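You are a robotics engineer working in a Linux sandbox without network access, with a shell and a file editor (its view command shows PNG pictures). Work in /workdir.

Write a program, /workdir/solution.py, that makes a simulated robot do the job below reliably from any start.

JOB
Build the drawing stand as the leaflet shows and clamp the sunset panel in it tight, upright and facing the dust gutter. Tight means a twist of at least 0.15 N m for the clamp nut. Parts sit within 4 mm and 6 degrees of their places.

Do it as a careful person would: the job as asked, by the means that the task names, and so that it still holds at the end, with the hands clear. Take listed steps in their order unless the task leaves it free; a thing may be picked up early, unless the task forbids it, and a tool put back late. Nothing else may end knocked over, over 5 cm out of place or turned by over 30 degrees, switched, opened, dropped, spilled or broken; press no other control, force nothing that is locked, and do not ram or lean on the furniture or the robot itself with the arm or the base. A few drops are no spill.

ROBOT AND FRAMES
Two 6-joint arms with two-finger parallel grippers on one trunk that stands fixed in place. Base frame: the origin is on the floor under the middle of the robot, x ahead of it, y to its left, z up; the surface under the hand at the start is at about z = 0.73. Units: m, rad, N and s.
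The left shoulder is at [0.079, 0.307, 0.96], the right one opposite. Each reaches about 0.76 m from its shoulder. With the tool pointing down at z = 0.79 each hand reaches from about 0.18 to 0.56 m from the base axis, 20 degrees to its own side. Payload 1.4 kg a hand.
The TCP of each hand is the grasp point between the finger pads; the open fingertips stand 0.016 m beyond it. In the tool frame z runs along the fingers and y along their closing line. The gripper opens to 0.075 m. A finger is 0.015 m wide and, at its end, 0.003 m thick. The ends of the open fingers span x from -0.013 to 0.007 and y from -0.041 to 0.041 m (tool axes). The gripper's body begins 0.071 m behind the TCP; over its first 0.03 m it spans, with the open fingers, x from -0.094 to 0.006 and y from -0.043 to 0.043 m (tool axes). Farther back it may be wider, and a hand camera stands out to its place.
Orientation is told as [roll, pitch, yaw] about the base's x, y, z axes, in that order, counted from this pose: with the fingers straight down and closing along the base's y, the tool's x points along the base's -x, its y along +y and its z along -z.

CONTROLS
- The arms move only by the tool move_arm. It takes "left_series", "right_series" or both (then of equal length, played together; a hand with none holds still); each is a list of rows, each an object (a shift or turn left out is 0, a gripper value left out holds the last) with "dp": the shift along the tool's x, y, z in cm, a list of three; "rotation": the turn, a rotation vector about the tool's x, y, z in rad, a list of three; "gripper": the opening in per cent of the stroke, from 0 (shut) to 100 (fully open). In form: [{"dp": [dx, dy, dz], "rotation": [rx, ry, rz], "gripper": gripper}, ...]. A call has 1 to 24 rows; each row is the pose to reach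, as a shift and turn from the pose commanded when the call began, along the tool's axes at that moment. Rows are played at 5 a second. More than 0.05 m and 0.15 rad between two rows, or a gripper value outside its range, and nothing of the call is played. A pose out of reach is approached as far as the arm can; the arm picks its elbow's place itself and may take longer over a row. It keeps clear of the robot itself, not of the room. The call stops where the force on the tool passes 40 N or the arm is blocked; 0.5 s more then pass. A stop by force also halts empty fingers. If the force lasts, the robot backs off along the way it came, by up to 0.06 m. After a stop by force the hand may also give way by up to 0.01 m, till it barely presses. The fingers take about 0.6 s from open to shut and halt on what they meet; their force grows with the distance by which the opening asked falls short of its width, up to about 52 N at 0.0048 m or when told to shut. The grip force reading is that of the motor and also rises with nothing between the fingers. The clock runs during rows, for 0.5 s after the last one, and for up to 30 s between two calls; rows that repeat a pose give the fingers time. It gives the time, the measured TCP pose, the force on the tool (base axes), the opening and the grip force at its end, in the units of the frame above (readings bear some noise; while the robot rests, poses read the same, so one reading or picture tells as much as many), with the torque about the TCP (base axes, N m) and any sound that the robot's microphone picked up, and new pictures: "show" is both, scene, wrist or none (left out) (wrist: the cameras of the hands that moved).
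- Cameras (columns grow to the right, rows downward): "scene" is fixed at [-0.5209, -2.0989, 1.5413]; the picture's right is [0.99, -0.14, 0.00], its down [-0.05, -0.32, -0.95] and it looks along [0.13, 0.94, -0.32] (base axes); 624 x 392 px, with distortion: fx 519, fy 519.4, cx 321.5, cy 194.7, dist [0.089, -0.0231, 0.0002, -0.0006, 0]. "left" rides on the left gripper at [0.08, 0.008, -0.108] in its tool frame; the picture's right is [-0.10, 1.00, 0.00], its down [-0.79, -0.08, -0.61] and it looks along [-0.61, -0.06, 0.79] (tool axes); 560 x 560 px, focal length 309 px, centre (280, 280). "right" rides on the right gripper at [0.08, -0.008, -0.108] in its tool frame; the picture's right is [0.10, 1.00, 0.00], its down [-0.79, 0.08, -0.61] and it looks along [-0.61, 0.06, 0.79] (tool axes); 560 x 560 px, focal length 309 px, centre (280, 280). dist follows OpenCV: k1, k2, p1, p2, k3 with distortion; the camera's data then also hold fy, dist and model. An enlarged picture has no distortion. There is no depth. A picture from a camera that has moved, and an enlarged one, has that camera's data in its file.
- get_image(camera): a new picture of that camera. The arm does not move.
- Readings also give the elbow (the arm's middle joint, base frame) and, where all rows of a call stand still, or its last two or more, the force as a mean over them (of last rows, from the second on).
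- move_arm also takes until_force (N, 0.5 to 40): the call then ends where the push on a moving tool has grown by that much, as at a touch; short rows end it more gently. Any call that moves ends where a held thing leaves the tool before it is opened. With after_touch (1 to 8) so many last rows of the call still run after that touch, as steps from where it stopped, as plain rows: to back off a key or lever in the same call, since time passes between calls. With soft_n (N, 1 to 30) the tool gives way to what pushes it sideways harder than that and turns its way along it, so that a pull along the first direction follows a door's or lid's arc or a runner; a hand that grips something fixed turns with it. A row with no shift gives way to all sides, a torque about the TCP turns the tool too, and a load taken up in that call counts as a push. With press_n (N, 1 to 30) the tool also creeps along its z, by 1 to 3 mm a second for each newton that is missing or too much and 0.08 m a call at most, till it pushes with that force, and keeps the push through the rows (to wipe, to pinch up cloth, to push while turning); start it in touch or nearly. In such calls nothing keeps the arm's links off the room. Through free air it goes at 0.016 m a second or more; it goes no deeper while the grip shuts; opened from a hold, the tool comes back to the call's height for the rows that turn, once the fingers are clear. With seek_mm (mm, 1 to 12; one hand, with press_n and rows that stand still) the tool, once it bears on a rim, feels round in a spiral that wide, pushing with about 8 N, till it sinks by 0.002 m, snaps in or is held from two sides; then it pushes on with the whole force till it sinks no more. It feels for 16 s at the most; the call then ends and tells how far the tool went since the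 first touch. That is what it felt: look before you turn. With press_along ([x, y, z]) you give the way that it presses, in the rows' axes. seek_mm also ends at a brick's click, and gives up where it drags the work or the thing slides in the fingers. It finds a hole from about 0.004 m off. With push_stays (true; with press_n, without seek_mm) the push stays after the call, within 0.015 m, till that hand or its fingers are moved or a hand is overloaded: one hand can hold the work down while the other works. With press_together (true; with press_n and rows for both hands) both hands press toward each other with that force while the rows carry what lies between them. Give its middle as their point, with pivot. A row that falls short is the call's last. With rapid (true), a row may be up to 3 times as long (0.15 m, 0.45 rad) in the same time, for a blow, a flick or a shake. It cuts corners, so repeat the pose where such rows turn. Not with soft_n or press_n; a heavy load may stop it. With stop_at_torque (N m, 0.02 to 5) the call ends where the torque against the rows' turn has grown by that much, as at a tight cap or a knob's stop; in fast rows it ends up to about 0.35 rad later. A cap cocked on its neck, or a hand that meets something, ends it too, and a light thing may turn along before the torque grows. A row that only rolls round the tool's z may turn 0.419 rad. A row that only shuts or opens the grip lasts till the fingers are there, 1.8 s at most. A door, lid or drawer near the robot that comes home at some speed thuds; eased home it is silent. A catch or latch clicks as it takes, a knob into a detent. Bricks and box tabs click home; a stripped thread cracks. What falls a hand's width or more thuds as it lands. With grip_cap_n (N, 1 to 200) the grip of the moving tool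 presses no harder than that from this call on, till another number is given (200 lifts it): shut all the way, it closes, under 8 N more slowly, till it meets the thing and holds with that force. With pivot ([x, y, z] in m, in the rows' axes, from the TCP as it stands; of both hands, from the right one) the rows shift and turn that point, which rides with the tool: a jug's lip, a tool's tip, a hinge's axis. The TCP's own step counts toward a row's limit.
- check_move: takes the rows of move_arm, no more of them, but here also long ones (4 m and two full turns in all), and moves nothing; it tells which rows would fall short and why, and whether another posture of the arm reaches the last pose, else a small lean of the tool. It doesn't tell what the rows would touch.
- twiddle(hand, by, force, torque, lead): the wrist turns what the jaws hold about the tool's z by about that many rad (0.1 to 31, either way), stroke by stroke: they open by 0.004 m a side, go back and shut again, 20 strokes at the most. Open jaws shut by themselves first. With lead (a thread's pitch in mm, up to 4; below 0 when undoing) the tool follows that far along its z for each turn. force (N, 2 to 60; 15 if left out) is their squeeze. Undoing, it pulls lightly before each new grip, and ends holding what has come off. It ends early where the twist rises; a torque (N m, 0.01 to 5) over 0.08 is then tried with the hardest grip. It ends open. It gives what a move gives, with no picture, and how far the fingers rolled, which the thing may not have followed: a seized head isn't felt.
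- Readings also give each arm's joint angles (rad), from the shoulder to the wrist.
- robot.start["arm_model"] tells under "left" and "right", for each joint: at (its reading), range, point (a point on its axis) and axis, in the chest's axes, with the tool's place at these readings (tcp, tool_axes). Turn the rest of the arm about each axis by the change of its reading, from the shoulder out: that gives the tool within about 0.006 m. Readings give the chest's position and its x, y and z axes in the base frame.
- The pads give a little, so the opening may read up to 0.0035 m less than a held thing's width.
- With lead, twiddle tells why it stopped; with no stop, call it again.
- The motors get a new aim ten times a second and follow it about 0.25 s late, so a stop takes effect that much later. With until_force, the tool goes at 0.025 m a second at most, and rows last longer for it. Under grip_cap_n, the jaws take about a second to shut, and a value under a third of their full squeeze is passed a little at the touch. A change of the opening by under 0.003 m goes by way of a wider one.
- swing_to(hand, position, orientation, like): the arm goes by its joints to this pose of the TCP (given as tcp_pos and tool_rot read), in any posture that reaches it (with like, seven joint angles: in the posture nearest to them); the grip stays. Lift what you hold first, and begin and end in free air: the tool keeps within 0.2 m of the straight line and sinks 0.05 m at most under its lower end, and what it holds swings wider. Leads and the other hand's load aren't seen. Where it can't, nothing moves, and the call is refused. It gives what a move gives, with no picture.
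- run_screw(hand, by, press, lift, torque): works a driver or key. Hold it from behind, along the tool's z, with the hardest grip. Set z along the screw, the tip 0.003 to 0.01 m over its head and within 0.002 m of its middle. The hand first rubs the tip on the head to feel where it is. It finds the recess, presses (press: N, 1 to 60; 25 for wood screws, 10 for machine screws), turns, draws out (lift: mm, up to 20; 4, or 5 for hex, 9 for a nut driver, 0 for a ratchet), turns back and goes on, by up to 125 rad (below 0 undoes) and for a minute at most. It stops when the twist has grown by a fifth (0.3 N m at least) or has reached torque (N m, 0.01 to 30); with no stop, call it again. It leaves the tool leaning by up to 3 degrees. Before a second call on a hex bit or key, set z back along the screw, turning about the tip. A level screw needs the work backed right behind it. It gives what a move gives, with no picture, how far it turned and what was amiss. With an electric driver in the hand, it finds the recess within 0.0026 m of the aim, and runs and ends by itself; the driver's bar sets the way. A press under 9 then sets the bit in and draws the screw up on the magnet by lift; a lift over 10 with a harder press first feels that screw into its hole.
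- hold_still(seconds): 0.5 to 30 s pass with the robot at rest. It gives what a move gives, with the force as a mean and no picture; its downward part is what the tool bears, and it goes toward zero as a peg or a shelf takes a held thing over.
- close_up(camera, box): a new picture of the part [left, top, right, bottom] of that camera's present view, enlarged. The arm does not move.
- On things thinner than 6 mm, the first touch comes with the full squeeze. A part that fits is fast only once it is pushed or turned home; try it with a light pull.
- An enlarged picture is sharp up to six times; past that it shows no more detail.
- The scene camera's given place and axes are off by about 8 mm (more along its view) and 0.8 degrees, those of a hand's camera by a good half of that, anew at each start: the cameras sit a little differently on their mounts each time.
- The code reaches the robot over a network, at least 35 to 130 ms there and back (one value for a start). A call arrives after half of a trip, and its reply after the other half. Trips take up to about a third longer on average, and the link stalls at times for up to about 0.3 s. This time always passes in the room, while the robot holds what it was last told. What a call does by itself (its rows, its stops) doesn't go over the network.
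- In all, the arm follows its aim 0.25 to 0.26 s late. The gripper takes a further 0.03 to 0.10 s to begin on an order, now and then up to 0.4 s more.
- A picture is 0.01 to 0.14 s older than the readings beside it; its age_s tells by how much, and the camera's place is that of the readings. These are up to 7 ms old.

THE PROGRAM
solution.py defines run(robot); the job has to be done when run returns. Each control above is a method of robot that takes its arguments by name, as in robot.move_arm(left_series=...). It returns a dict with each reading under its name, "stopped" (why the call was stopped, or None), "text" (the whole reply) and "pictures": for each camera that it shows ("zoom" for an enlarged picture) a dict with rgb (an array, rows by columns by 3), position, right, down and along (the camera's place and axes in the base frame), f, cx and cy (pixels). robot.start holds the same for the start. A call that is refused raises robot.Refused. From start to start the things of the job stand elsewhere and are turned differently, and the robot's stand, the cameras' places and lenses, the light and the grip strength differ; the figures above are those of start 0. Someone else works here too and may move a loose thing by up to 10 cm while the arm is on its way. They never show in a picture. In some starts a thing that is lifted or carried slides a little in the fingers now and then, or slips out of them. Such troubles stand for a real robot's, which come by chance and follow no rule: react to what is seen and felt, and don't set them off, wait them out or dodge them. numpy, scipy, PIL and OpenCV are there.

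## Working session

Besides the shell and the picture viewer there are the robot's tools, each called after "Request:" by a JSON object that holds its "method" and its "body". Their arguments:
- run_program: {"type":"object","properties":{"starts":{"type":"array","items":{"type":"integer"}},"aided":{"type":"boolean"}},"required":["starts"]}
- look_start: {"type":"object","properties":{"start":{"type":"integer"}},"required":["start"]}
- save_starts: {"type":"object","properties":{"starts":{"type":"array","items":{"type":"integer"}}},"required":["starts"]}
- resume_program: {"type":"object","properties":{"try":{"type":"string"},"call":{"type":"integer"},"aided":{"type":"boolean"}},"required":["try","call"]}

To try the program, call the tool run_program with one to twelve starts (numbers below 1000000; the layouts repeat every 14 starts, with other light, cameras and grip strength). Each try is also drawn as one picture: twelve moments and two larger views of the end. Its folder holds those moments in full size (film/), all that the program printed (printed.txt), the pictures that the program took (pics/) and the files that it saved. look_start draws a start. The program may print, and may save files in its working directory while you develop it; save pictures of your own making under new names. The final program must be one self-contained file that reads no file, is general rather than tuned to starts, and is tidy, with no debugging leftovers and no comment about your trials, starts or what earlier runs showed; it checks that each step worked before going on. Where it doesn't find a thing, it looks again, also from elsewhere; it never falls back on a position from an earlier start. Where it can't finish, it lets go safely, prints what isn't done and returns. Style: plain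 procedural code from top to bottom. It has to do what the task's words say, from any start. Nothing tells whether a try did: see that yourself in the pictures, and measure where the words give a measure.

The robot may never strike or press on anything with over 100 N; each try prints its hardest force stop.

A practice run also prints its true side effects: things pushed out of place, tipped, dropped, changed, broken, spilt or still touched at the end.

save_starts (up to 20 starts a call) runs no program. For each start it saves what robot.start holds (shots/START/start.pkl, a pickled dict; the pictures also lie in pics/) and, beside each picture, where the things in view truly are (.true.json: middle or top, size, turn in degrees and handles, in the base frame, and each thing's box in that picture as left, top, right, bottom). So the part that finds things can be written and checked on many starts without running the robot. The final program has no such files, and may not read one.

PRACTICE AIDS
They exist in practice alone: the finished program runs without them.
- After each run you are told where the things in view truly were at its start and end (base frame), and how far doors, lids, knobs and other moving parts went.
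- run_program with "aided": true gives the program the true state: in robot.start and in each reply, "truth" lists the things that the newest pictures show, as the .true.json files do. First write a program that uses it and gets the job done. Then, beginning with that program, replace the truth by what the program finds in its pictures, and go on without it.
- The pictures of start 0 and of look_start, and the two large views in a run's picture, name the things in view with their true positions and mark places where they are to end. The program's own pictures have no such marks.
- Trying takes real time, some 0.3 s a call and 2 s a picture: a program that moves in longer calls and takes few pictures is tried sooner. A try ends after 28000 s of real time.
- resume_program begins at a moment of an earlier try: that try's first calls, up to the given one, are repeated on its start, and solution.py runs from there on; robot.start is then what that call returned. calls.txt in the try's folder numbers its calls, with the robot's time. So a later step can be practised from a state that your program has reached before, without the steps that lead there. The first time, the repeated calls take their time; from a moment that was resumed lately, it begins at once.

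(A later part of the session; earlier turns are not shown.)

```bash
cd /workdir && cat src/p6_look.py src/p6z_find.py
```

```text
# ---------------------------------------------------------------- looking

def take_view(w, hand, zoom_on=None):
    """A new picture, enlarged round the given points of the room if they fill only a small part of it."""
    picture = None
    if zoom_on is not None:
        lens = w.robot.start["pictures"][hand.name]
        size, seen = len(lens["rgb"]), apply(inv(camera_pose(hand)), zoom_on)
        uv = lens["f"] * seen[:, :2] / np.maximum(seen[:, 2:], 0.01) + [lens["cx"], lens["cy"]]
        side = int(max(np.ptp(uv, axis=0).max() + 50, 160))
        if side < 0.8 * size:
            left, top = np.clip((uv.min(0) + uv.max(0) - side) / 2, 0, size - side).astype(int).tolist()
            picture = w.robot.close_up(camera=hand.name, box=[left, top, left + side, top + side])["pictures"]["zoom"]
    picture = picture or w.robot.get_image(camera=hand.name)["pictures"][hand.name]
    note_joints(w, hand, solve_chain(hand.shoulder, picture_pose(picture) @ inv(hand.given_mount))[0])
    return new_view(w, hand, picture)


def loosen(w, thing, scale=1.0):
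    """Allow for the thing having slid in the fingers, or having been pushed where it stands."""
    if is_hand(thing.carrier):
        add_doubt(w, thing, scale * np.array([0.006, 0.0015, 0.006, 0.03, 0.15, 0.03]), tool_pose(thing.carrier))
    else:
        add_doubt(w, thing, scale * np.array([0.01, 0.01, 0.002, 0.02, 0.02, 0.08]))


def witness(thing, fit):
    """How much one fit speaks for the thing being there, or against it."""
    return (fit.merit - 0.42) * min(2 * fit.count / len(thing.shape.edges), 1)


def follow_things(w, view, wanted=()):
    """Fit all known things in a view, the surest first. Gives the fits, with `good` set on those learnt from.

    A wanted thing that does not fit well is searched for farther from where it should be.
    """
    def sureness(thing):
        points = visible_edges(view, thing.shape, as_seen(w, view.hand, thing)[0], [])[0]
        return len(points) / (1e-6 + w.cov.diagonal()[thing.at:thing.at + 6] @ [1, 1, 1, 0.01, 0.01, 0.01]) ** 0.25

    fits = {}
    for thing in sorted(known(w), key=sureness, reverse=True):
        fit = fit_thing(w, view, thing)
        if fit and fit.count >= 25:
            if thing.name in wanted and (fit.share < 0.65 or fit.support < 0.4 or fit.surprise > 25):
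                cov = w.cov.copy()
                loosen(w, thing)
                wider = fit_thing(w, view, thing)
                if wider and wider.share > 0.55 and wider.merit > fit.merit + 0.03:
                    fit = wider
                else:
                    w.cov = cov
            fits[thing.name], thing.trust = fit, np.clip(thing.trust + witness(thing, fit), -FULL_TRUST, FULL_TRUST)
            fit.good = fit.share > 0.55 and fit.support > 0.25 and fit.surprise < (35 if thing.name in wanted else 18)
            if fit.good:
                learn(w, fit.G, fit.change, fit.information)
    return fits


def look(w, hand, *wanted, zoom_on=None):
    """Take a picture and learn from it. Tells whether it showed all the wanted things."""
    names = {thing.name for thing in wanted}
    fits = follow_things(w, take_view(w, hand, zoom_on), names)
    return names <= {name for name, fit in fits.items() if fit.good}


def corners(thing, T=None):
    return apply(place_of(thing) if T is None else T, np.array(list(itertools.product(*thing.shape.bounds))))


def middle(thing):
    return corners(thing).mean(0)


def doubt_left(w, hand, joints, spot, things):
    """How unsure the things' places near a spot would still be after a picture from this posture."""
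    lens, present = w.robot.start["pictures"][hand.name], hand.joints
    view = SimpleNamespace(f=lens["f"], centre=np.array([lens["cx"], lens["cy"]]), size=len(lens["rgb"]))
    hand.joints, variance = joints, 0
    for thing in things:
        T, information = inv(camera_pose(hand)) @ place_of(thing), np.diag(np.repeat([0.003, 0.01], 3) ** -2.0)
        points, along = visible_edges(view, thing.shape, T, sight_blockers(w, hand, thing))
        if len(points) >= 35:
            J = edge_jacobian(view, T, points, edge_normals(view, T, points, along)[1])
            J = np.sqrt(edge_weights(J, along))[:, None] * J @ adjoint(inv(place_of(thing)) @ frame(spot))
            information += J.T @ J
        variance += inv(information).diagonal()[:3].sum()
    hand.joints = present
    return math.sqrt(variance)


def go_to_see(w, hand, spot, things):
    """Bring a camera to where it sees the things near a spot well. Tells whether there was such a place."""
    bearing, rise, roll, reach, dip = w.random.uniform([-PI, 0.1, -1.3, 0.16, 0.1], [PI, 1.45, 1.3, 0.34, 0.5], (6000, 5)).T
    cameras = frame(spot) @ turn(Z, bearing) @ turn(X, PI / 2 + rise) @ turn(Z, roll) @ shift(z=-reach)
    joints, room = joints_for(hand, cameras @ turn(X, -dip) @ inv(hand.mount))
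    joints = joints[room > 0.08][:600]
    joints = joints[clearance(w, hand, joints) > 0.03][:50]
    for posture in sorted(joints, key=lambda posture: doubt_left(w, hand, posture, spot, things))[:3]:
        try:
            travel(w, hand, posture)
            return True
        except Failed:
            continue
    return False


# ---------------------------------------------------------------- finding things

WORK_AREA = np.array([[0.17, 0.8], [-0.7, 0.62]])
# Colour bands: from and to which share of a thing's height, and there the least and the most of its tints
# over those of the surroundings. The panel shows blue sea below and purple sky above.
WOOD = [(0.14, 0.86, (0.3, 0.1), (2.5, 1.3))]
COLOURS = {"gutter": [(0.14, 0.86, (-0.8, -0.8), (0.05, -0.04))], "nut": [(0.14, 0.86, (0.3, 0.45), (5, 5))],
           "board": [(0.14, 0.86, (-0.5, -0.5), (0.5, 0.5))],
           "panel": [(0.3, 0.38, (-2, -2), (-0.1, 0)), (0.8, 0.95, (-0.25, -0.7), (0.45, -0.02))]}
# Things that are set out with their front towards the worker: the least cosine of their turn away from that.
FACING = {"board": 0.9, "panel": 0.0}
# Wood shows its edges best, and a thing that is known no longer misleads the search for the next.
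SEARCH_ORDER = ("base", "board", "ledge", "post 1", "post 2", "rail", "block", "panel", "clamp", "gutter", "nut")
# Postures of the left arm that show the table; the right arm takes their mirror images.
SURVEY = np.array([[-0.7, -0.15, -0.05, 1.42, 0, -0.5], [-0.3, 0.35, -0.15, 1.25, -0.15, 1.3],
                   [-0.35, 0.28, 0.08, 0.7, -0.7, 0.7], [-0.55, 0.4, -0.7, 1.42, 0.15, -0.4],
                   [0.2, 0.35, -0.65, 1.42, 0, 0.1], [0.3, -0.2, 0.15, 1.42, 0, 0]])
# Turns that change a thing's looks only a little.
LOOKALIKES = {"clamp": (PI / 2, PI, -PI / 2), "ledge": (PI,)}


def rested(w, thing, poses):
    """Poses on the table, raised where they lie on the drawing board and tilted where they lie across its edge."""
    board = w.things["board"]
    if board.pose is None:
        return poses if thing is board else shift(z=0.008) @ poses
    local = inv(board.pose) @ poses
    outward = np.array([[0, -1, 0], [1, 0, 0], [-1, 0, 0]])
    beyond = corners(thing, local) @ outward.T - [0, 0.37, 0.37]
    side = beyond.mean(1).argmax(1)
    beyond = beyond[np.arange(len(poses)), :, side]
    near, far, step = beyond.min(1), beyond.max(1), BOARD_Z - TABLE_Z
    angle = np.where((near < 0) & (near + far > 0), np.arctan2(step, far), 0)
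    edge = frame(outward[side] * [0.37, 0, 0])
    tilt = twist(np.c_[0 * local[:, :3, 3], angle[:, None] * np.cross([0, 0, 1], outward[side])])
    return board.pose @ shift(z=step * (near < 0)) @ edge @ tilt @ inv(edge) @ local


def plain_edges(form, lying):
    """The edge samples of a shape in a resting pose that can be seen from most sides."""
    eyes = inv(turn(Z, np.arange(8) * PI / 4 + 0.3) @ shift(0.4, 0, 0.5)) @ lying
    hidden = [hidden_by(apply(T, form.edges[:, :3]), T, form.boxes, -0.0001) for T in eyes]
    return form.edges[(np.mean(hidden, 0) < 0.3) & (form.edges[:, 6] == 0)]


def pose_distance(thing, A, B):
    """About how far the ends of a thing lie apart in two poses, minding that it may be symmetric."""
    lever = np.r_[np.ptp(thing.shape.bounds, axis=1) / 2, 1]
    return np.min([norm((A - B @ same) * lever, axis=(-1, -2)) for same in SYMMETRIES[thing.kind]], 0)


def mark_open_ground(w, view):
    """Note the pixels of a view that show the work area and nothing known yet, and the edge pixels among them."""
    camera, board = camera_pose(view.hand), w.things["board"]
    blockers = sight_blockers(w, view.hand, board) + ([] if board.pose is None else [(inv(camera) @ board.pose, NEIGHBOURS)])
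    grid = np.stack(np.meshgrid(*[np.arange(3.5, view.size, 8)] * 2), -1)
    spots = on_level(view, camera, grid.reshape(-1, 2), BOARD_Z)
    free = in_sight(view, apply(inv(camera), spots), blockers) & (box_distance(spots[:, :2], WORK_AREA[None]) < 0.15)
    view.free = cv2.resize(free.reshape(grid.shape[:2]).astype(np.uint8), (view.size, view.size)) > 0
    view.free_edges = view.edge_pixels[view.free[pixel_of(view, view.edge_pixels[:, 0])]]


def on_level(view, camera, uv, height):
    """Where the rays through picture points come down to this height."""
    rays = np.insert((uv - view.centre) / view.f, 2, 1, -1) @ camera[:3, :3].T
    return camera[:3, 3] + rays * (camera[2, 3] - height) / np.maximum(-rays[..., 2:], 0.01)


def edge_support(view, camera, edges, poses, blur):
    """How well edge samples, at each of these poses in the room, lie on edges that run their way and not across it."""
    uv, normals = edge_normals(view, inv(camera) @ poses, edges[:, :3], edges[:, 3:6])
    pixels, sector = pixel_of(view, uv), sector_of(normals)
    seen = (abs(uv - view.size / 2) < view.size / 2 - 2).all(-1) & view.free[pixels]
    along, across = (1 / (1 + (view.distance[(k % DIRECTIONS, *pixels)] / (4 * blur)) ** 2) for k in (sector, sector + DIRECTIONS // 2))
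    return ((along - 0.35 * across) * seen).sum(-1) / (seen.sum(-1) + 0.25 * len(edges))


def possible(w, thing, places):
    """Which of these places on the table can be the thing's. The nuts beside the other kit belong to that."""
    allowed = (box_distance(places[:, :2, 3], WORK_AREA[None]) < 0) & (places[:, 0, 1] > FACING.get(thing.kind, -2))
    if thing.kind == "nut" and is_known(w.things["board"]):
        allowed &= apply(inv(w.things["board"].pose), places[:, :3, 3])[:, 0] > -0.3
    return allowed


def guesses(w, view, thing, lying, count):
    """Likely resting poses of a thing in one view, with their support.

    Edge samples of the thing are laid on edge pixels at random, and the best of these poses are improved.
    """
    camera, edges = camera_pose(view.hand), plain_edges(thing.shape, lying)
    points, along = apply(lying, edges[:, :3]), edges[:, 3:6] @ lying[:3, :3].T
    sample = w.random.choice(np.flatnonzero(abs(along[:, 2]) < 0.3), count)
    heights = points[sample, 2, None, None] + (TABLE_Z if thing.kind == "board" else BOARD_Z - 0.003)
    spots = on_level(view, camera, w.random.choice(view.free_edges, count), heights)
    way = spots[:, 1] - spots[:, 0]
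    yaw = np.arctan2(way[:, 1], way[:, 0]) - np.arctan2(along[sample, 1], along[sample, 0]) + PI * w.random.integers(2, size=count)
    places = shift(*spots[:, 0, :2].T, TABLE_Z) @ turn(Z, yaw) @ shift(*-points[sample, :2].T)
    places = places[possible(w, thing, places)]
    size = norm(np.ptp(thing.shape.bounds, axis=1))
    for blur, keep, samples in ((4, 30, 36), (3, 14, 50), (2, 6, 70), (1.5, 3, 100)):
        if len(places) == 0:
            return []
        poses = rested(w, thing, places @ lying)
        support = edge_support(view, camera, w.random.permutation(edges)[:samples], poses, blur)
        ranked, best = np.argsort(-support)[:400], []
        while len(ranked) and len(best) < keep:
            best.append(ranked[0])
            ranked = ranked[pose_distance(thing, poses[ranked], poses[ranked[0]]) > 0.012]
        x, y, swing = w.random.normal(size=(3, 40, len(best))) * np.linspace(0, 1.5 * blur * MM, 40)[:, None]
        places = (places[best] @ shift(x, y) @ turn(Z, 2 * swing / size)).reshape(-1, 4, 4)
    return list(zip(support[best], poses[best]))


def colour_fits(w, view, thing, T):
    """Whether a thing at T has the right colours in a view."""
    blockers, bounds, verdicts = sight_blockers(w, view.hand, thing), thing.shape.bounds, []
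    for bottom, top, low, high in COLOURS.get(thing.kind, WOOD):
        inside = bounds[:, 0] + w.random.uniform([0.14, 0.14, bottom], [0.86, 0.86, top], (80, 3)) * np.ptp(bounds, axis=1)
        points = apply(inv(camera_pose(view.hand)) @ T, inside)
        points = points[in_sight(view, points, blockers)]
        if len(points) >= 8:
            colours = tints(view.picture["rgb"][pixel_of(view, project(view, points))]) - view.tint
            verdicts.append(((colours > low) & (colours < high)).all(1).mean() > 0.4)
    return any(verdicts) and all(verdicts)


def evidence(w, thing, views):
    """Follow a guess through the views, the first being the one that it came from. Tells how well they bear it out."""
    total, coloured = 0, []
    for view in views:
        recall(w, view.postures)
        fit = fit_thing(w, view, thing)
        if fit and fit.count >= 25:
            total += witness(thing, fit)
            if fit.share > 0.55 and fit.support > 0.25 and fit.surprise < 30:
                learn(w, fit.G, fit.change, fit.information)
                coloured.append(colour_fits(w, view, thing, place_of(thing)))
        if total <= 0 or not coloured:
            return 0
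    inside = moved_balls(place_of(thing), thing_balls(thing))
    if thing.kind != "board" and gap_to(inside, solids(w, [thing.name, "board", "panel", "block"])[2:]) < -0.006:
        total /= 3
    return total * min(2 * np.mean(coloured), 1)


def find(w, thing, views, least):
    """Search the views for a thing that rests on the table or the board. Gives the weight of the evidence.

    If no place has more for it than `least`, all stays as it was.
    """
    unchanged = snapshot(w)
    thing.pose, thing.carrier, found, tried = None, None, [], []
    before, postures, block = snapshot(w), [hand.joints for hand in w.hands], w.things["block"]
    for view in views:
        recall(w, view.postures)
        mark_open_ground(w, view)
        likely = guesses(w, view, thing, RESTING.get(thing.kind, np.eye(4)), 3000) if len(view.free_edges) else []
        if thing.kind == "panel" and is_known(block):
            slotted = block.pose @ SYMMETRIES["block"] @ RESTING["panel"] @ turn(X, w.random.uniform(-0.06, 0.06))
            likely += [(0.9, T) for T in slotted[possible(w, thing, slotted)]]
        found += [(support, T, view) for support, T in likely if colour_fits(w, view, thing, T)]
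    doubt, tilt = 0.008 if known(w) else 0.04, 0.001 if thing.kind in ("board", "block") else 0.06

    def try_out(T, view):
        roll_back(w, before)
        assume(w, thing, None, T, [doubt, doubt, 0.05 * tilt + 0.0003, tilt, tilt, 0.06])
        weight = evidence(w, thing, sorted(views, key=lambda v: (v is not view, v.hand is not view.hand)))
        tried.append(SimpleNamespace(weight=weight, state=snapshot(w), guess=T, view=view, pose=thing.pose))

    for _, T, view in sorted(found, key=lambda guess: -guess[0]):
        if len(tried) < 10 and sum(pose_distance(thing, T, trial.guess) < 0.015 for trial in tried) < 2:
            try_out(T, view)
    best = max(tried, key=lambda trial: trial.weight, default=None)
    if best and thing.kind in LOOKALIKES:
        for angle in LOOKALIKES[thing.kind]:
            try_out(best.pose @ turn(Z, angle), best.view)
        best = max(tried, key=lambda trial: trial.weight)
    better = best is not None and best.weight > least
    roll_back(w, best.state if better else unchanged)
    recall(w, postures)
    return best.weight if better else None


def look_around(w, spread):
    """Pictures of the whole work area from above all that stands on it, each with the fits of the known things."""
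    for hand in w.hands:
        park(w, other_hand(w, hand))
        for posture in [] if held_by(w, hand) else SURVEY * [hand.side, 1, 1, 1, hand.side, hand.side]:
            options = posture + w.random.normal(size=(40, 6)) * np.linspace(spread, 0.35, 40)[:, None]
            options = np.clip(options, JOINT_LOW + 0.11, JOINT_HIGH - 0.11)
            balls = arm_balls(hand, options, STROKE)
            above = ((balls[..., 2] - balls[..., 3] > 0.94) & (balls[..., 0] < 0.55)).all(1)
            for joints in options[above & (clearance(w, hand, options) > 0.02)][:1]:
                travel(w, hand, joints, STROKE)
                view = take_view(w, hand)
                if not hand.sees_fingers:
                    hand.sees_fingers = follow_fingers(w, view)
                view.fits = follow_things(w, view)
                yield view


def survey(w):
    """Look round, from new places each time, until every loose thing has been seen where it is."""
    unsure = [w.things[name] for name in SEARCH_ORDER if w.things[name].carrier is None]
    for spread in (0.05 * bool(known(w)), 0.2, 0.2, 0.3):
        views = list(look_around(w, spread))
        weights = {t.name: sum(witness(t, v.fits[t.name]) for v in views if t.name in v.fits) for t in unsure}
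        for thing in unsure + unsure:
            if weights[thing.name] < 0.8:
                weights[thing.name] = find(w, thing, views, max(weights[thing.name] + 0.1, 0.3)) or weights[thing.name]
        unsure = [thing for thing in unsure if weights[thing.name] < 0.3 or thing.trust < 0]
        if not unsure:
            return
    missing = [thing.name for thing in unsure if thing.trust <= 0]
    if missing:
        raise Failed("cannot find the " + " and the ".join(missing))
```

```bash
cd /workdir && cat src/p7_grasp.py src/p8_build.py
```

```text
# ---------------------------------------------------------------- taking things and putting them down

def grips_at(point, closing, width, depths, cost=0.0):
    """Tool poses in a thing's frame that pinch it at a point (mm), closing along a level direction, from all round."""
    about, depth, flip = (v.ravel() for v in np.meshgrid(np.radians(np.arange(0, 360, 5)), depths, (0, PI)))
    tools = frame(np.array(point) * MM) @ turn(Z, closing + flip) @ turn(Y, about) @ DOWN @ shift(z=(depth - 16) * MM)
    return [SimpleNamespace(tool=T, width=width * MM, cost=cost + 0.06 * (max(depths) - d)) for T, d in zip(tools, depth)]


def grip_table(grips, upright=0.6):
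    """Grips as arrays. `upright` is the cost of a radian between the fingers and the thing's own downward direction."""
    tools = np.array([g.tool for g in grips])
    return SimpleNamespace(tools=tools, widths=np.array([g.width for g in grips]),
                           costs=np.array([g.cost for g in grips]) + upright * np.arccos(np.clip(-tools[:, 2, 2], -1, 1)))


GRIPS = {
    "post": grip_table([g for s in (-1, 1) for g in grips_at((0, 0, 85 * s), PI / 2, 18, (6, 7), 0.6)
                        + [g for z in (64, 45, 25) for g in grips_at((0, 0, z * s), PI / 2, 26, (5, 7), z / 200)]], 0),
    "ledge": grip_table([g for x in (0, -15, 15, -30, 30, -44, 44) for g in grips_at((x, 0, 16), 0, 36, (5, 10), abs(x) / 100)]),
    "gutter": grip_table([g for x in (0, -25, 25, -55, 55) for g in grips_at((x, 0, 14), 0, 34, (4, 7), abs(x) / 60)]),
    "rail": grip_table([g for x in (0, -20, 20, -40, 40) for g in grips_at((x, 0, 14), 0, 22, (5, 10), abs(x) / 60)]
                       + [g for a in range(6) for g in grips_at((0, 0, 38), a * PI / 6, 5, (5, 10), 3)]),
    "panel": grip_table([g for x in (-80, 80) for z in (55, 70, 85, 100) for g in grips_at((x, 0, z), 0, 6, (5, 8))], 0),
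    "clamp": grip_table([g for y in (0, -12, 12) for g in grips_at((0, y, 17), PI / 2, 50, (6, 10), abs(y) / 40)]
                        + [g for x in (0, -12, 12) for g in grips_at((x, 0, 15), 0, 53, (6, 10), abs(x) / 40)]),
    "nut": grip_table([g for a in range(12) for g in grips_at((0, 0, 9), a * PI / 12, 27, (4, 6))]),
}
# The hand may come at a light thing askew (about the vertical, and leaning sideways): it turns as the fingers shut.
SKEWS = np.array(list(itertools.product((0, -0.15, 0.15, -0.3, 0.3, -0.45, 0.45), (0, -0.15, 0.15, -0.3, 0.3))))
PANEL_SKEWS = np.array([(s * swivel, 0) for swivel in np.arange(0, 0.66, 0.05) for s in (-1, 1)])
LET_GO = {"gutter": 0.007, "panel": 0.0}
IN_HAND = [0.002, 0.001, 0.002, 0.02, 0.04, 0.02]
NUDGED = [0.002, 0.002, 0.0002, 0.002, 0.002, 0.015]
JUST_PUT = [0.003, 0.003, 0.001, 0.01, 0.01, 0.03]


def backed_off(tools, distance):
    """The same tool poses, drawn back between straight up and along the fingers."""
    way = [0, 0, 1] - tools[..., :3, 2] - tools[..., 2:3, 1] * tools[..., :3, 1]
    return frame(distance * way / norm(way, axis=-1, keepdims=True).clip(0.1)) @ tools


def reach_cost(hand, *stages):
    """The cost of nearing a joint's limit, for tool poses given stage by stage; infinite where out of reach."""
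    room = np.min([joints_for(hand, tools)[1] for tools in stages], 0)
    return np.where(room > 0.02, 6 * np.maximum(0.15 - room, 0), np.inf)


def touch_cost(w, hand, costs, openings, without, *stages):
    """Add to finite costs that of coming near anything with the open hand; infinite where it would touch."""
    costs, around = costs.copy(), solids(w, without)
    fingers = len(finger_balls(0))
    for tools, opening in itertools.product(stages, np.unique(openings)):
        chosen = np.isfinite(costs) & (openings == opening)
        if chosen.any():
            balls = arm_balls(hand, joints_for(hand, tools[chosen])[0], min(opening, STROKE))
            arm_gap, finger_gap = gap_to(balls[:, :-fingers], around), gap_to(balls[:, -fingers:], around)
            costs[chosen] += np.where(np.minimum(arm_gap, finger_gap) > 0.0012, (130 * np.maximum(0.012 - arm_gap, 0)) ** 2, np.inf)
    return costs


def ways_to_take(w, hand, thing, T, chosen, skews):
    """For each chosen grip on a thing at T: the least cost of taking it so, the tool pose, and the opening."""
    grips = GRIPS[thing.kind]
    square = T @ grips.tools[chosen]
    ways = SimpleNamespace(costs=np.full(len(square), np.inf), tools=square.copy(), openings=np.zeros(len(square)))
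    for swivel, lean in skews:
        if 4 * abs(swivel) + 6 * abs(lean) > ways.costs.min(initial=np.inf) + 0.7:
            continue
        tips = frame((square @ shift(z=0.01))[:, :3, 3])
        tools = shift(z=0.02 * abs(lean)) @ tips @ turn(Z, swivel) @ inv(tips) @ square
        tools = tools @ shift(z=0.01) @ turn(X, lean) @ shift(z=-0.01)
        reach = grips.costs[chosen] + 4 * abs(swivel) + 6 * abs(lean) + reach_cost(hand, tools, backed_off(tools, 0.05))
        for play_room, extra in ((0.024, 0), (0.012, 0.5)):
            openings = grips.widths[chosen] * (1 + swivel ** 2) + play_room + 0.02 * abs(swivel)
            costs = np.where((reach + extra < ways.costs) & (tools[:, 2, 2] < 0), reach + extra, np.inf)
            costs = touch_cost(w, hand, costs, openings, (), tools, backed_off(tools, 0.02), backed_off(tools, 0.05))
            better = costs < ways.costs
            ways.costs[better], ways.tools[better], ways.openings[better] = costs[better], tools[better], openings[better]
    return ways


def cost_to_put(w, hand, thing, T, chosen, height):
    """The cost, for each chosen grip, of lowering a thing to T from this height and letting go.

    It is better if the hand's own camera has the thing's foot in view, and not from straight above.
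    """
    grips = GRIPS[thing.kind]
    tools = T @ grips.tools[chosen]
    stages = tools, shift(z=height) @ tools, backed_off(tools, 0.03)
    cameras = tools @ hand.mount
    sight = [*T[:2, 3], corners(thing, T)[:, 2].min()] - cameras[:, :3, 3]
    sight /= norm(sight, axis=1)[:, None]
    blind = ((sight * cameras[:, :3, 2]).sum(1) < 0.79) | (sight[:, 2] < -0.95)
    openings = grips.widths[chosen] + LET_GO.get(thing.kind, 0.012)
    return touch_cost(w, hand, reach_cost(hand, *stages) + 0.4 * blind, openings, [thing.name], *stages)


def outline_gap(thing, poses, T, bounds):
    """How far, seen from above, a thing at each of these poses stays from a box at T."""
    ours = corners(thing, poses)[..., :2]
    theirs = apply(T, np.array(list(itertools.product(*bounds))))[:, :2]
    axes = np.concatenate([poses[:, :2, :3], np.broadcast_to(T[:2, :3], (len(poses), 2, 3))], 2) + 1e-9
    axes = axes / norm(axes, axis=1, keepdims=True)
    a, b = ours @ axes, theirs @ axes
    return np.maximum(a.min(1) - b.max(1), b.min(1) - a.max(1)).max(1)


def free_room(w, thing, poses):
    """How far, seen from above, a thing at each of these poses stays from all other things."""
    around = [(place_of(t), t.shape.bounds) for t in known(w) if t is not thing and t.kind != "board"]
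    around += [(place_of(w.things["board"]), box) for box in NEIGHBOURS]
    return np.min([outline_gap(thing, poses, *other) for other in around], 0)


def resting_places(w, thing):
    """Poses in which a thing can lie flat on the table or on the board, clear of the others and of the building site."""
    board, base = w.things["board"], w.things["base"]
    x, y, yaw = (v.ravel() for v in np.meshgrid(np.arange(0.25, 0.54, 0.035), np.arange(-0.54, 0.5, 0.045), np.arange(12) * PI / 6))
    poses = shift(x, y, TABLE_Z) @ turn(Z, yaw) @ RESTING.get(thing.kind, np.eye(4))
    on_board = apply(inv(place_of(board)), corners(thing, poses))
    on_board = ((abs(on_board[..., 0]) < 0.36) & (on_board[..., 1] > 0.01)).all(1)
    poses[on_board, 2, 3] += BOARD_Z - TABLE_Z
    flat = on_board | (outline_gap(thing, poses, place_of(board), board.shape.bounds) > 0.012)
    room = np.minimum(free_room(w, thing, poses), outline_gap(thing, poses, building_site(w), base.shape.bounds) - 0.01)
    return poses[flat & (room > 0.025)]


def best_move(takes, put_costs, chosen, goal):
    """The cheapest pairing of taking and putting, given both for each hand."""
    moves = []
    for (hand, ways), costs, indices in zip(takes, put_costs, chosen):
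        if len(indices):
            k = np.argmin(ways.costs[indices] + costs)
            grip = indices[k]
            moves.append(SimpleNamespace(hand=hand, grip=grip, tool=ways.tools[grip], opening=ways.openings[grip],
                                         cost=ways.costs[grip] + costs[k], goal=goal))
    return min(moves, key=lambda move: move.cost, default=SimpleNamespace(cost=np.inf))


def plan_move(w, thing, goal=None, height=0.03):
    """How to bring a thing to a goal: at once (`final`) or by way of a resting place.

    Without a goal, the thing is only put out of the way. The rail may be fetched by its stud, but not fitted so.
    """
    grips = GRIPS[thing.kind]
    skews = PANEL_SKEWS if thing.kind == "panel" else SKEWS
    takes = [(hand, ways_to_take(w, hand, thing, place_of(thing), slice(None), skews)) for hand in w.hands]
    takeable = [np.flatnonzero(np.isfinite(ways.costs)) for _, ways in takes]
    best, final_costs = SimpleNamespace(cost=np.inf), np.full((2, len(grips.costs)), np.inf)
    fitting = np.flatnonzero(grips.widths > grips.widths.max() / 2)
    for symmetry in [] if goal is None else SYMMETRIES[thing.kind]:
        costs = [cost_to_put(w, hand, thing, goal @ symmetry, fitting, height) for hand in w.hands]
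        final_costs[:, fitting] = np.minimum(final_costs[:, fitting], costs)
        best = min(best, best_move(takes, costs, [fitting] * 2, goal @ symmetry), key=lambda move: move.cost)
    best.final = True
    if best.cost < (np.inf if thing.kind == "panel" else 2.5):
        return best
    if thing.kind == "panel":
        raise Failed("no hand can bring the panel from where it is to the stand")
    places = resting_places(w, thing)
    takeable = [indices[np.argsort(ways.costs[indices])[:40]] for indices, (_, ways) in zip(takeable, takes)]
    onward = [np.argsort(costs + grips.costs)[:min(30, np.isfinite(costs).sum())] for costs in final_costs]

    def rough(choices, costs):
        by_hand = [reach_cost(hand, places[:, None] @ grips.tools[k[::3]]) + c[k[::3]]
                   for hand, k, c in zip(w.hands, choices, costs)]
        return np.concatenate(by_hand, 1).min(1, initial=20)

    distance = norm(places[:, :2, 3] - (place_of(thing) if goal is None else goal)[:2, 3], axis=1)
    guess = distance + 2 * rough(takeable, [ways.costs for _, ways in takes]) + rough(onward, final_costs + grips.costs)
    for k in np.argsort(guess + w.random.random(len(guess)) * 0.3)[:25]:
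        costs = [cost_to_put(w, hand, thing, places[k], indices, 0.04) for hand, indices in zip(w.hands, takeable)]
        move = best_move(takes, costs, takeable, places[k])
        later = [ways_to_take(w, hand, thing, places[k], indices, SKEWS[:1]).costs + costs[indices]
                 for hand, indices, costs in zip(w.hands, onward, final_costs)]
        move.cost, move.final = move.cost + 1.5 + distance[k] + np.concatenate(later).min(initial=20), False
        best = min(best, move, key=lambda m: m.cost)
    if not np.isfinite(best.cost):
        raise Failed(f"no hand can take the {thing.name} where it lies")
    return best


def drawn_into_reach(hand, T, grip):
    """The posture that grips the panel squarely once its side edge has been drawn round as little as is needed."""
    hinge = frame((T @ shift(-grip[0, 3]))[:3, 3])
    tools = hinge @ turn(Z, 0.6 * PANEL_SKEWS[:, 0]) @ inv(hinge) @ T @ grip
    costs = reach_cost(hand, tools, backed_off(tools, 0.05)) + 15 * abs(PANEL_SKEWS[:, 0])
    if not np.isfinite(costs.min()):
        raise Failed("the panel is too far away")
    return postures_for(hand, tools[costs.argmin()])


def take(w, thing, move):
    """Close a hand on a thing as planned, looking on the way, and lift it."""
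    hand, grips = move.hand, GRIPS[thing.kind]
    aim = inv(place_of(thing)) @ move.tool
    park(w, other_hand(w, hand))
    travel(w, hand, postures_for(hand, backed_off(move.tool, 0.05)), STROKE)
    for distance in (0.02, 0):
        add_doubt(w, thing, NUDGED)
        if not look(w, hand, thing):
            raise Failed(f"the {thing.name} is not where it was")
        glide(w, hand, backed_off(place_of(thing) @ aim, distance), 0.008, distance == 0, move.opening)
    if thing.kind == "panel":
        go_through(w, hand, [drawn_into_reach(hand, place_of(thing), grips.tools[move.grip])], 0.004, True, 0.022)
    set_grip(w, hand, 0)
    if abs(hand.width - grips.widths[move.grip] + 0.001) > 0.004:
        glide(w, hand, backed_off(tool_pose(hand), 0.04), 0.005, opening=move.opening)
        raise Failed(f"the fingers missed the {thing.name}")
    assume(w, thing, hand, tool_pose(hand) @ inv(grips.tools[move.grip]), IN_HAND, tool_pose(hand))
    thing.grip = move.grip
    glide(w, hand, backed_off(tool_pose(hand), 0.05), 0.01)
    if not look(w, hand, thing):
        loosen(w, thing, 0.5)


def let_go(w, thing, carrier, T, doubt, back=0.04):
    hand = thing.carrier
    assume(w, thing, carrier, T, doubt)
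    set_grip(w, hand, hand.width + LET_GO.get(thing.kind, 0.012) + 0.001)
    glide(w, hand, backed_off(tool_pose(hand), back), 0.01)


def put_down(w, thing, goal):
    hand = thing.carrier
    travel(w, hand, postures_for(hand, shift(z=0.035) @ goal @ inv(thing.pose)))
    look(w, hand, thing)
    glide(w, hand, shift(z=0.001) @ goal @ inv(thing.pose), 0.006)
    let_go(w, thing, None, goal, JUST_PUT)
    look(w, hand, thing)


def put_aside(w, thing):
    """Lay a held thing on the nearest free place that its grip allows."""
    hand, places = thing.carrier, resting_places(w, thing)
    costs = reach_cost(hand, places @ inv(thing.pose)) + norm(places[:, :3, 3] - middle(thing), axis=1)
    for place in places[np.argsort(costs)[:60]]:
        if np.isfinite(cost_to_put(w, hand, thing, place, [thing.grip], 0.04)[0]):
            put_down(w, thing, place)
            return
    raise Failed(f"there is no place to lay the {thing.name} down")


# ---------------------------------------------------------------- the stand

def building_site(w):
    """On the table before the drawing board, the gutter's recess towards the robot: there the hands reach every step."""
    board = place_of(w.things["board"])
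    edge = board[:3, 3] + board[:3, 0] * (-0.1 - board[1, 3]) / board[1, 0]
    return shift(min(edge[0] - 0.072, 0.325), -0.1, TABLE_Z) @ turn(Z, heading(board))


def peg_grip(base_pose, peg, yaw, tilt):
    """Tool poses that pinch one of the base's pegs (-1 or 1) with the fingertips."""
    spot = base_pose @ shift(0.08 * peg, 0.005, 0.0375)
    return spot @ turn(Z, yaw) @ turn(Y, -tilt) @ DOWN @ shift(-0.001 - 0.003 * tilt, 0, -0.0105)


def on_site(w):
    base, board = w.things["base"], w.things["board"]
    off = untwist(inv(building_site(w)) @ base.pose)
    return norm(off[:2]) < 0.02 and abs(off[5]) < 0.12 and outline_gap(base, base.pose[None], board.pose, board.shape.bounds) > 0


def carry_way(w, A, B):
    """The base's poses as it is lifted at A, carried no higher than the other parts demand, and lowered at B."""
    balls, around = thing_balls(w.things["base"]), solids(w, ["base"])
    balls[:, 2] = np.minimum(balls[:, 2], 0.03)
    for height in (0.757, 0.78, 0.8):
        over = [shift(*T[:2, 3], height) @ turn(Z, heading(T)) for T in (A, B)]
        if gap_to(moved_balls(between(*over, 30), balls), around).min() > 0.012:
            return np.array([A, over[0], *between(*over, 5), B])
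    return None


def plan_carry(w, start, goal):
    """How to carry the base: the way, the cost, and for each hand its peg, its yaws along the way and its tilt."""
    best, way = SimpleNamespace(cost=np.inf), carry_way(w, start, goal)
    yaw, roll, tilt = (v.ravel() for v in np.meshgrid(np.arange(18) * PI / 9, (-1.2, -0.6, 0, 0.6, 1.2), (0, 0.25, 0.5, 0.7)))
    yaws = yaw + np.array([0, 0, 0.2, 0.4, 0.6, 0.8, 1, 1])[:, None] * roll
    for left_peg in (-1, 1):
        if way is None or (way[:, 1, 0] * left_peg).min() < -0.45:
            continue
        options = []
        for hand in w.hands:
            tools = peg_grip(way[:, None], left_peg * hand.side, yaws, tilt)
            costs = reach_cost(hand, *tools, shift(z=0.03) @ tools[0], shift(z=0.04) @ tools[-1]) + 0.3 * abs(roll) + 1.5 * tilt
            costs = touch_cost(w, hand, costs, np.full(len(costs), 0.02), ["base"], *tools[[0, 1, 3, 5, 7]])
            cheapest = np.argsort(costs)[:25]
            balls = arm_balls(hand, joints_for(hand, tools[:, cheapest])[0], 0)[..., :-len(finger_balls(0)), :]
            options.append((cheapest, costs[cheapest], balls))
        (lefts, left_costs, left_balls), (rights, right_costs, right_balls) = options
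        gap = np.min([gap_between(a[:, None], b) for a, b in zip(left_balls, right_balls)], 0)
        total = left_costs[:, None] + right_costs + np.where(gap > ARMS_GAP, 60 * np.maximum(0.04 - gap, 0), np.inf)
        i, j = np.unravel_index(total.argmin(), total.shape)
        cost = total[i, j] + 15 * (way[1, 2, 3] - TABLE_Z)
        if cost < best.cost:
            holds = [(left_peg * hand.side, yaws[:, k], tilt[k]) for hand, k in zip(w.hands, (lefts[i], rights[j]))]
            best = SimpleNamespace(cost=cost, way=way, holds=holds)
    return best


def plan_base_move(w):
    """The carry to the building site or, where the hands have to take a new hold, to a stop on the way there."""
    base, site = w.things["base"], building_site(w)
    best = plan_carry(w, base.pose, site)
    if best.cost < 3.5:
        return best
    x, y, yaw = (v.ravel() for v in np.meshgrid(np.arange(0.32, 0.45, 0.03), np.arange(-0.08, 0.1, 0.04), np.arange(24) * PI / 12))
    stops = rested(w, base, shift(x, y, TABLE_Z) @ turn(Z, yaw))
    turns = abs(wrap(yaw - [[heading(base.pose)], [heading(site)]]))
    order = np.argsort(10 * np.hypot(x - 0.33, y) + (turns ** 2).sum(0) + w.random.random(len(x)))
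    for count, stop in enumerate(stops[order][free_room(w, base, stops[order]) > 0.012][:120]):
        if count > 12 and best.cost < 4 + 0.05 * count:
            break
        first = plan_carry(w, base.pose, stop)
        if first.cost + 1 < best.cost:
            first.cost += 0.5 + plan_carry(w, stop, site).cost
            best = min(best, first, key=lambda carry: carry.cost)
    if not np.isfinite(best.cost):
        raise Failed("the hands cannot bring the base to the building site")
    return best


def move_both(w, poses, pace, opening=None):
    """Take both tools together, in straight pieces, through their lists of poses."""
    poses = [[aimed_pose(hand), *way] for hand, way in zip(w.hands, poses)]
    rows = [[], []]
    for k in range(1, len(poses[0])):
        steps = np.array([untwist(inv(way[k - 1]) @ way[k]) for way in poses])
        count = int(max(norm(steps[:, :3], axis=1).max(), norm(steps[:, 3:], axis=1).max() / 5) / pace) + 1
        for own, hand, way in zip(rows, w.hands, poses):
            own += list(postures_for(hand, between(way[k - 1], way[k], count)))
    return play(w, list(zip(w.hands, rows)), opening)


def carry_base(w, carry):
    """Pinch a peg of the base with each hand and carry it. If a peg slips out, put it down there and then."""
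    base, goal = w.things["base"], carry.way[-1]

    def grips(way):
        return [peg_grip(way, peg, yaws, tilt) for peg, yaws, tilt in carry.holds]

    for hand in w.hands:
        park(w, hand)
    for hand, tools in zip(w.hands, grips(base.pose)):
        travel(w, hand, postures_for(hand, shift(z=0.03) @ tools[0]), 0.03)
    add_doubt(w, base, NUDGED)
    if not all([look(w, hand, base) for hand in w.hands]):
        raise Failed("the base is not where it was")
    ways = grips(np.array([base.pose, *carry.way[1:-1], shift(z=0.001) @ goal]))
    stopped = move_both(w, [way[:1] for way in ways], 0.006) or move_both(w, [way[:1] for way in ways], 0.006, 0)
    for stage, pace in ((slice(1, 2), 0.008), (slice(2, -1), 0.015), (slice(-1, None), 0.006)):
        stopped = stopped or min(hand.width for hand in w.hands) < 0.001 or move_both(w, [way[stage] for way in ways], pace)
    tools = np.array([tool_pose(hand) for hand in w.hands])
    if stopped:
        tools[:, 2, 3] = np.minimum(tools[:, 2, 3], [way[0, 2, 3] + 0.006 for way in ways])
        move_both(w, tools[:, None], 0.004)
    move_both(w, [[aimed_pose(hand)] for hand in w.hands], 0.006, 0.03)
    move_both(w, shift(z=0.04) @ tools[:, None], 0.015)
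    if stopped:
        goal = carry.way[norm(ways[0][:, :2, 3] - tools[0, :2, 3], axis=1).argmin()]
        assume(w, base, None, shift(*goal[:2, 3], BOARD_Z) @ turn(Z, heading(goal)), [0.02, 0.02, 0.005, 0.05, 0.05, 0.2])
        raise Failed("the hands lost their hold on the base")
    assume(w, base, None, goal, [0.004, 0.004, 0.003, 0.04, 0.04, 0.04])
    if not any([look(w, hand, base) for hand in w.hands]):
        raise Failed("the base did not arrive")
    if on_site(w):
        flat = shift(*base.pose[:2, 3], TABLE_Z) @ turn(Z, heading(base.pose))
        assume(w, base, None, flat, [0.002, 0.002, 0.0005, 0.002, 0.002, 0.01])


def place_base(w):
    """One move towards having the base on the building site: a part out of its way, or the base itself."""
    base, site = w.things["base"], building_site(w)
    for thing in known(w):
        if thing.kind in GRIPS and outline_gap(base, site[None], place_of(thing), thing.shape.bounds) < 0.012:
            move = plan_move(w, thing)
            take(w, thing, move)
            put_down(w, thing, move.goal)
            return
    carry_base(w, plan_base_move(w))
```

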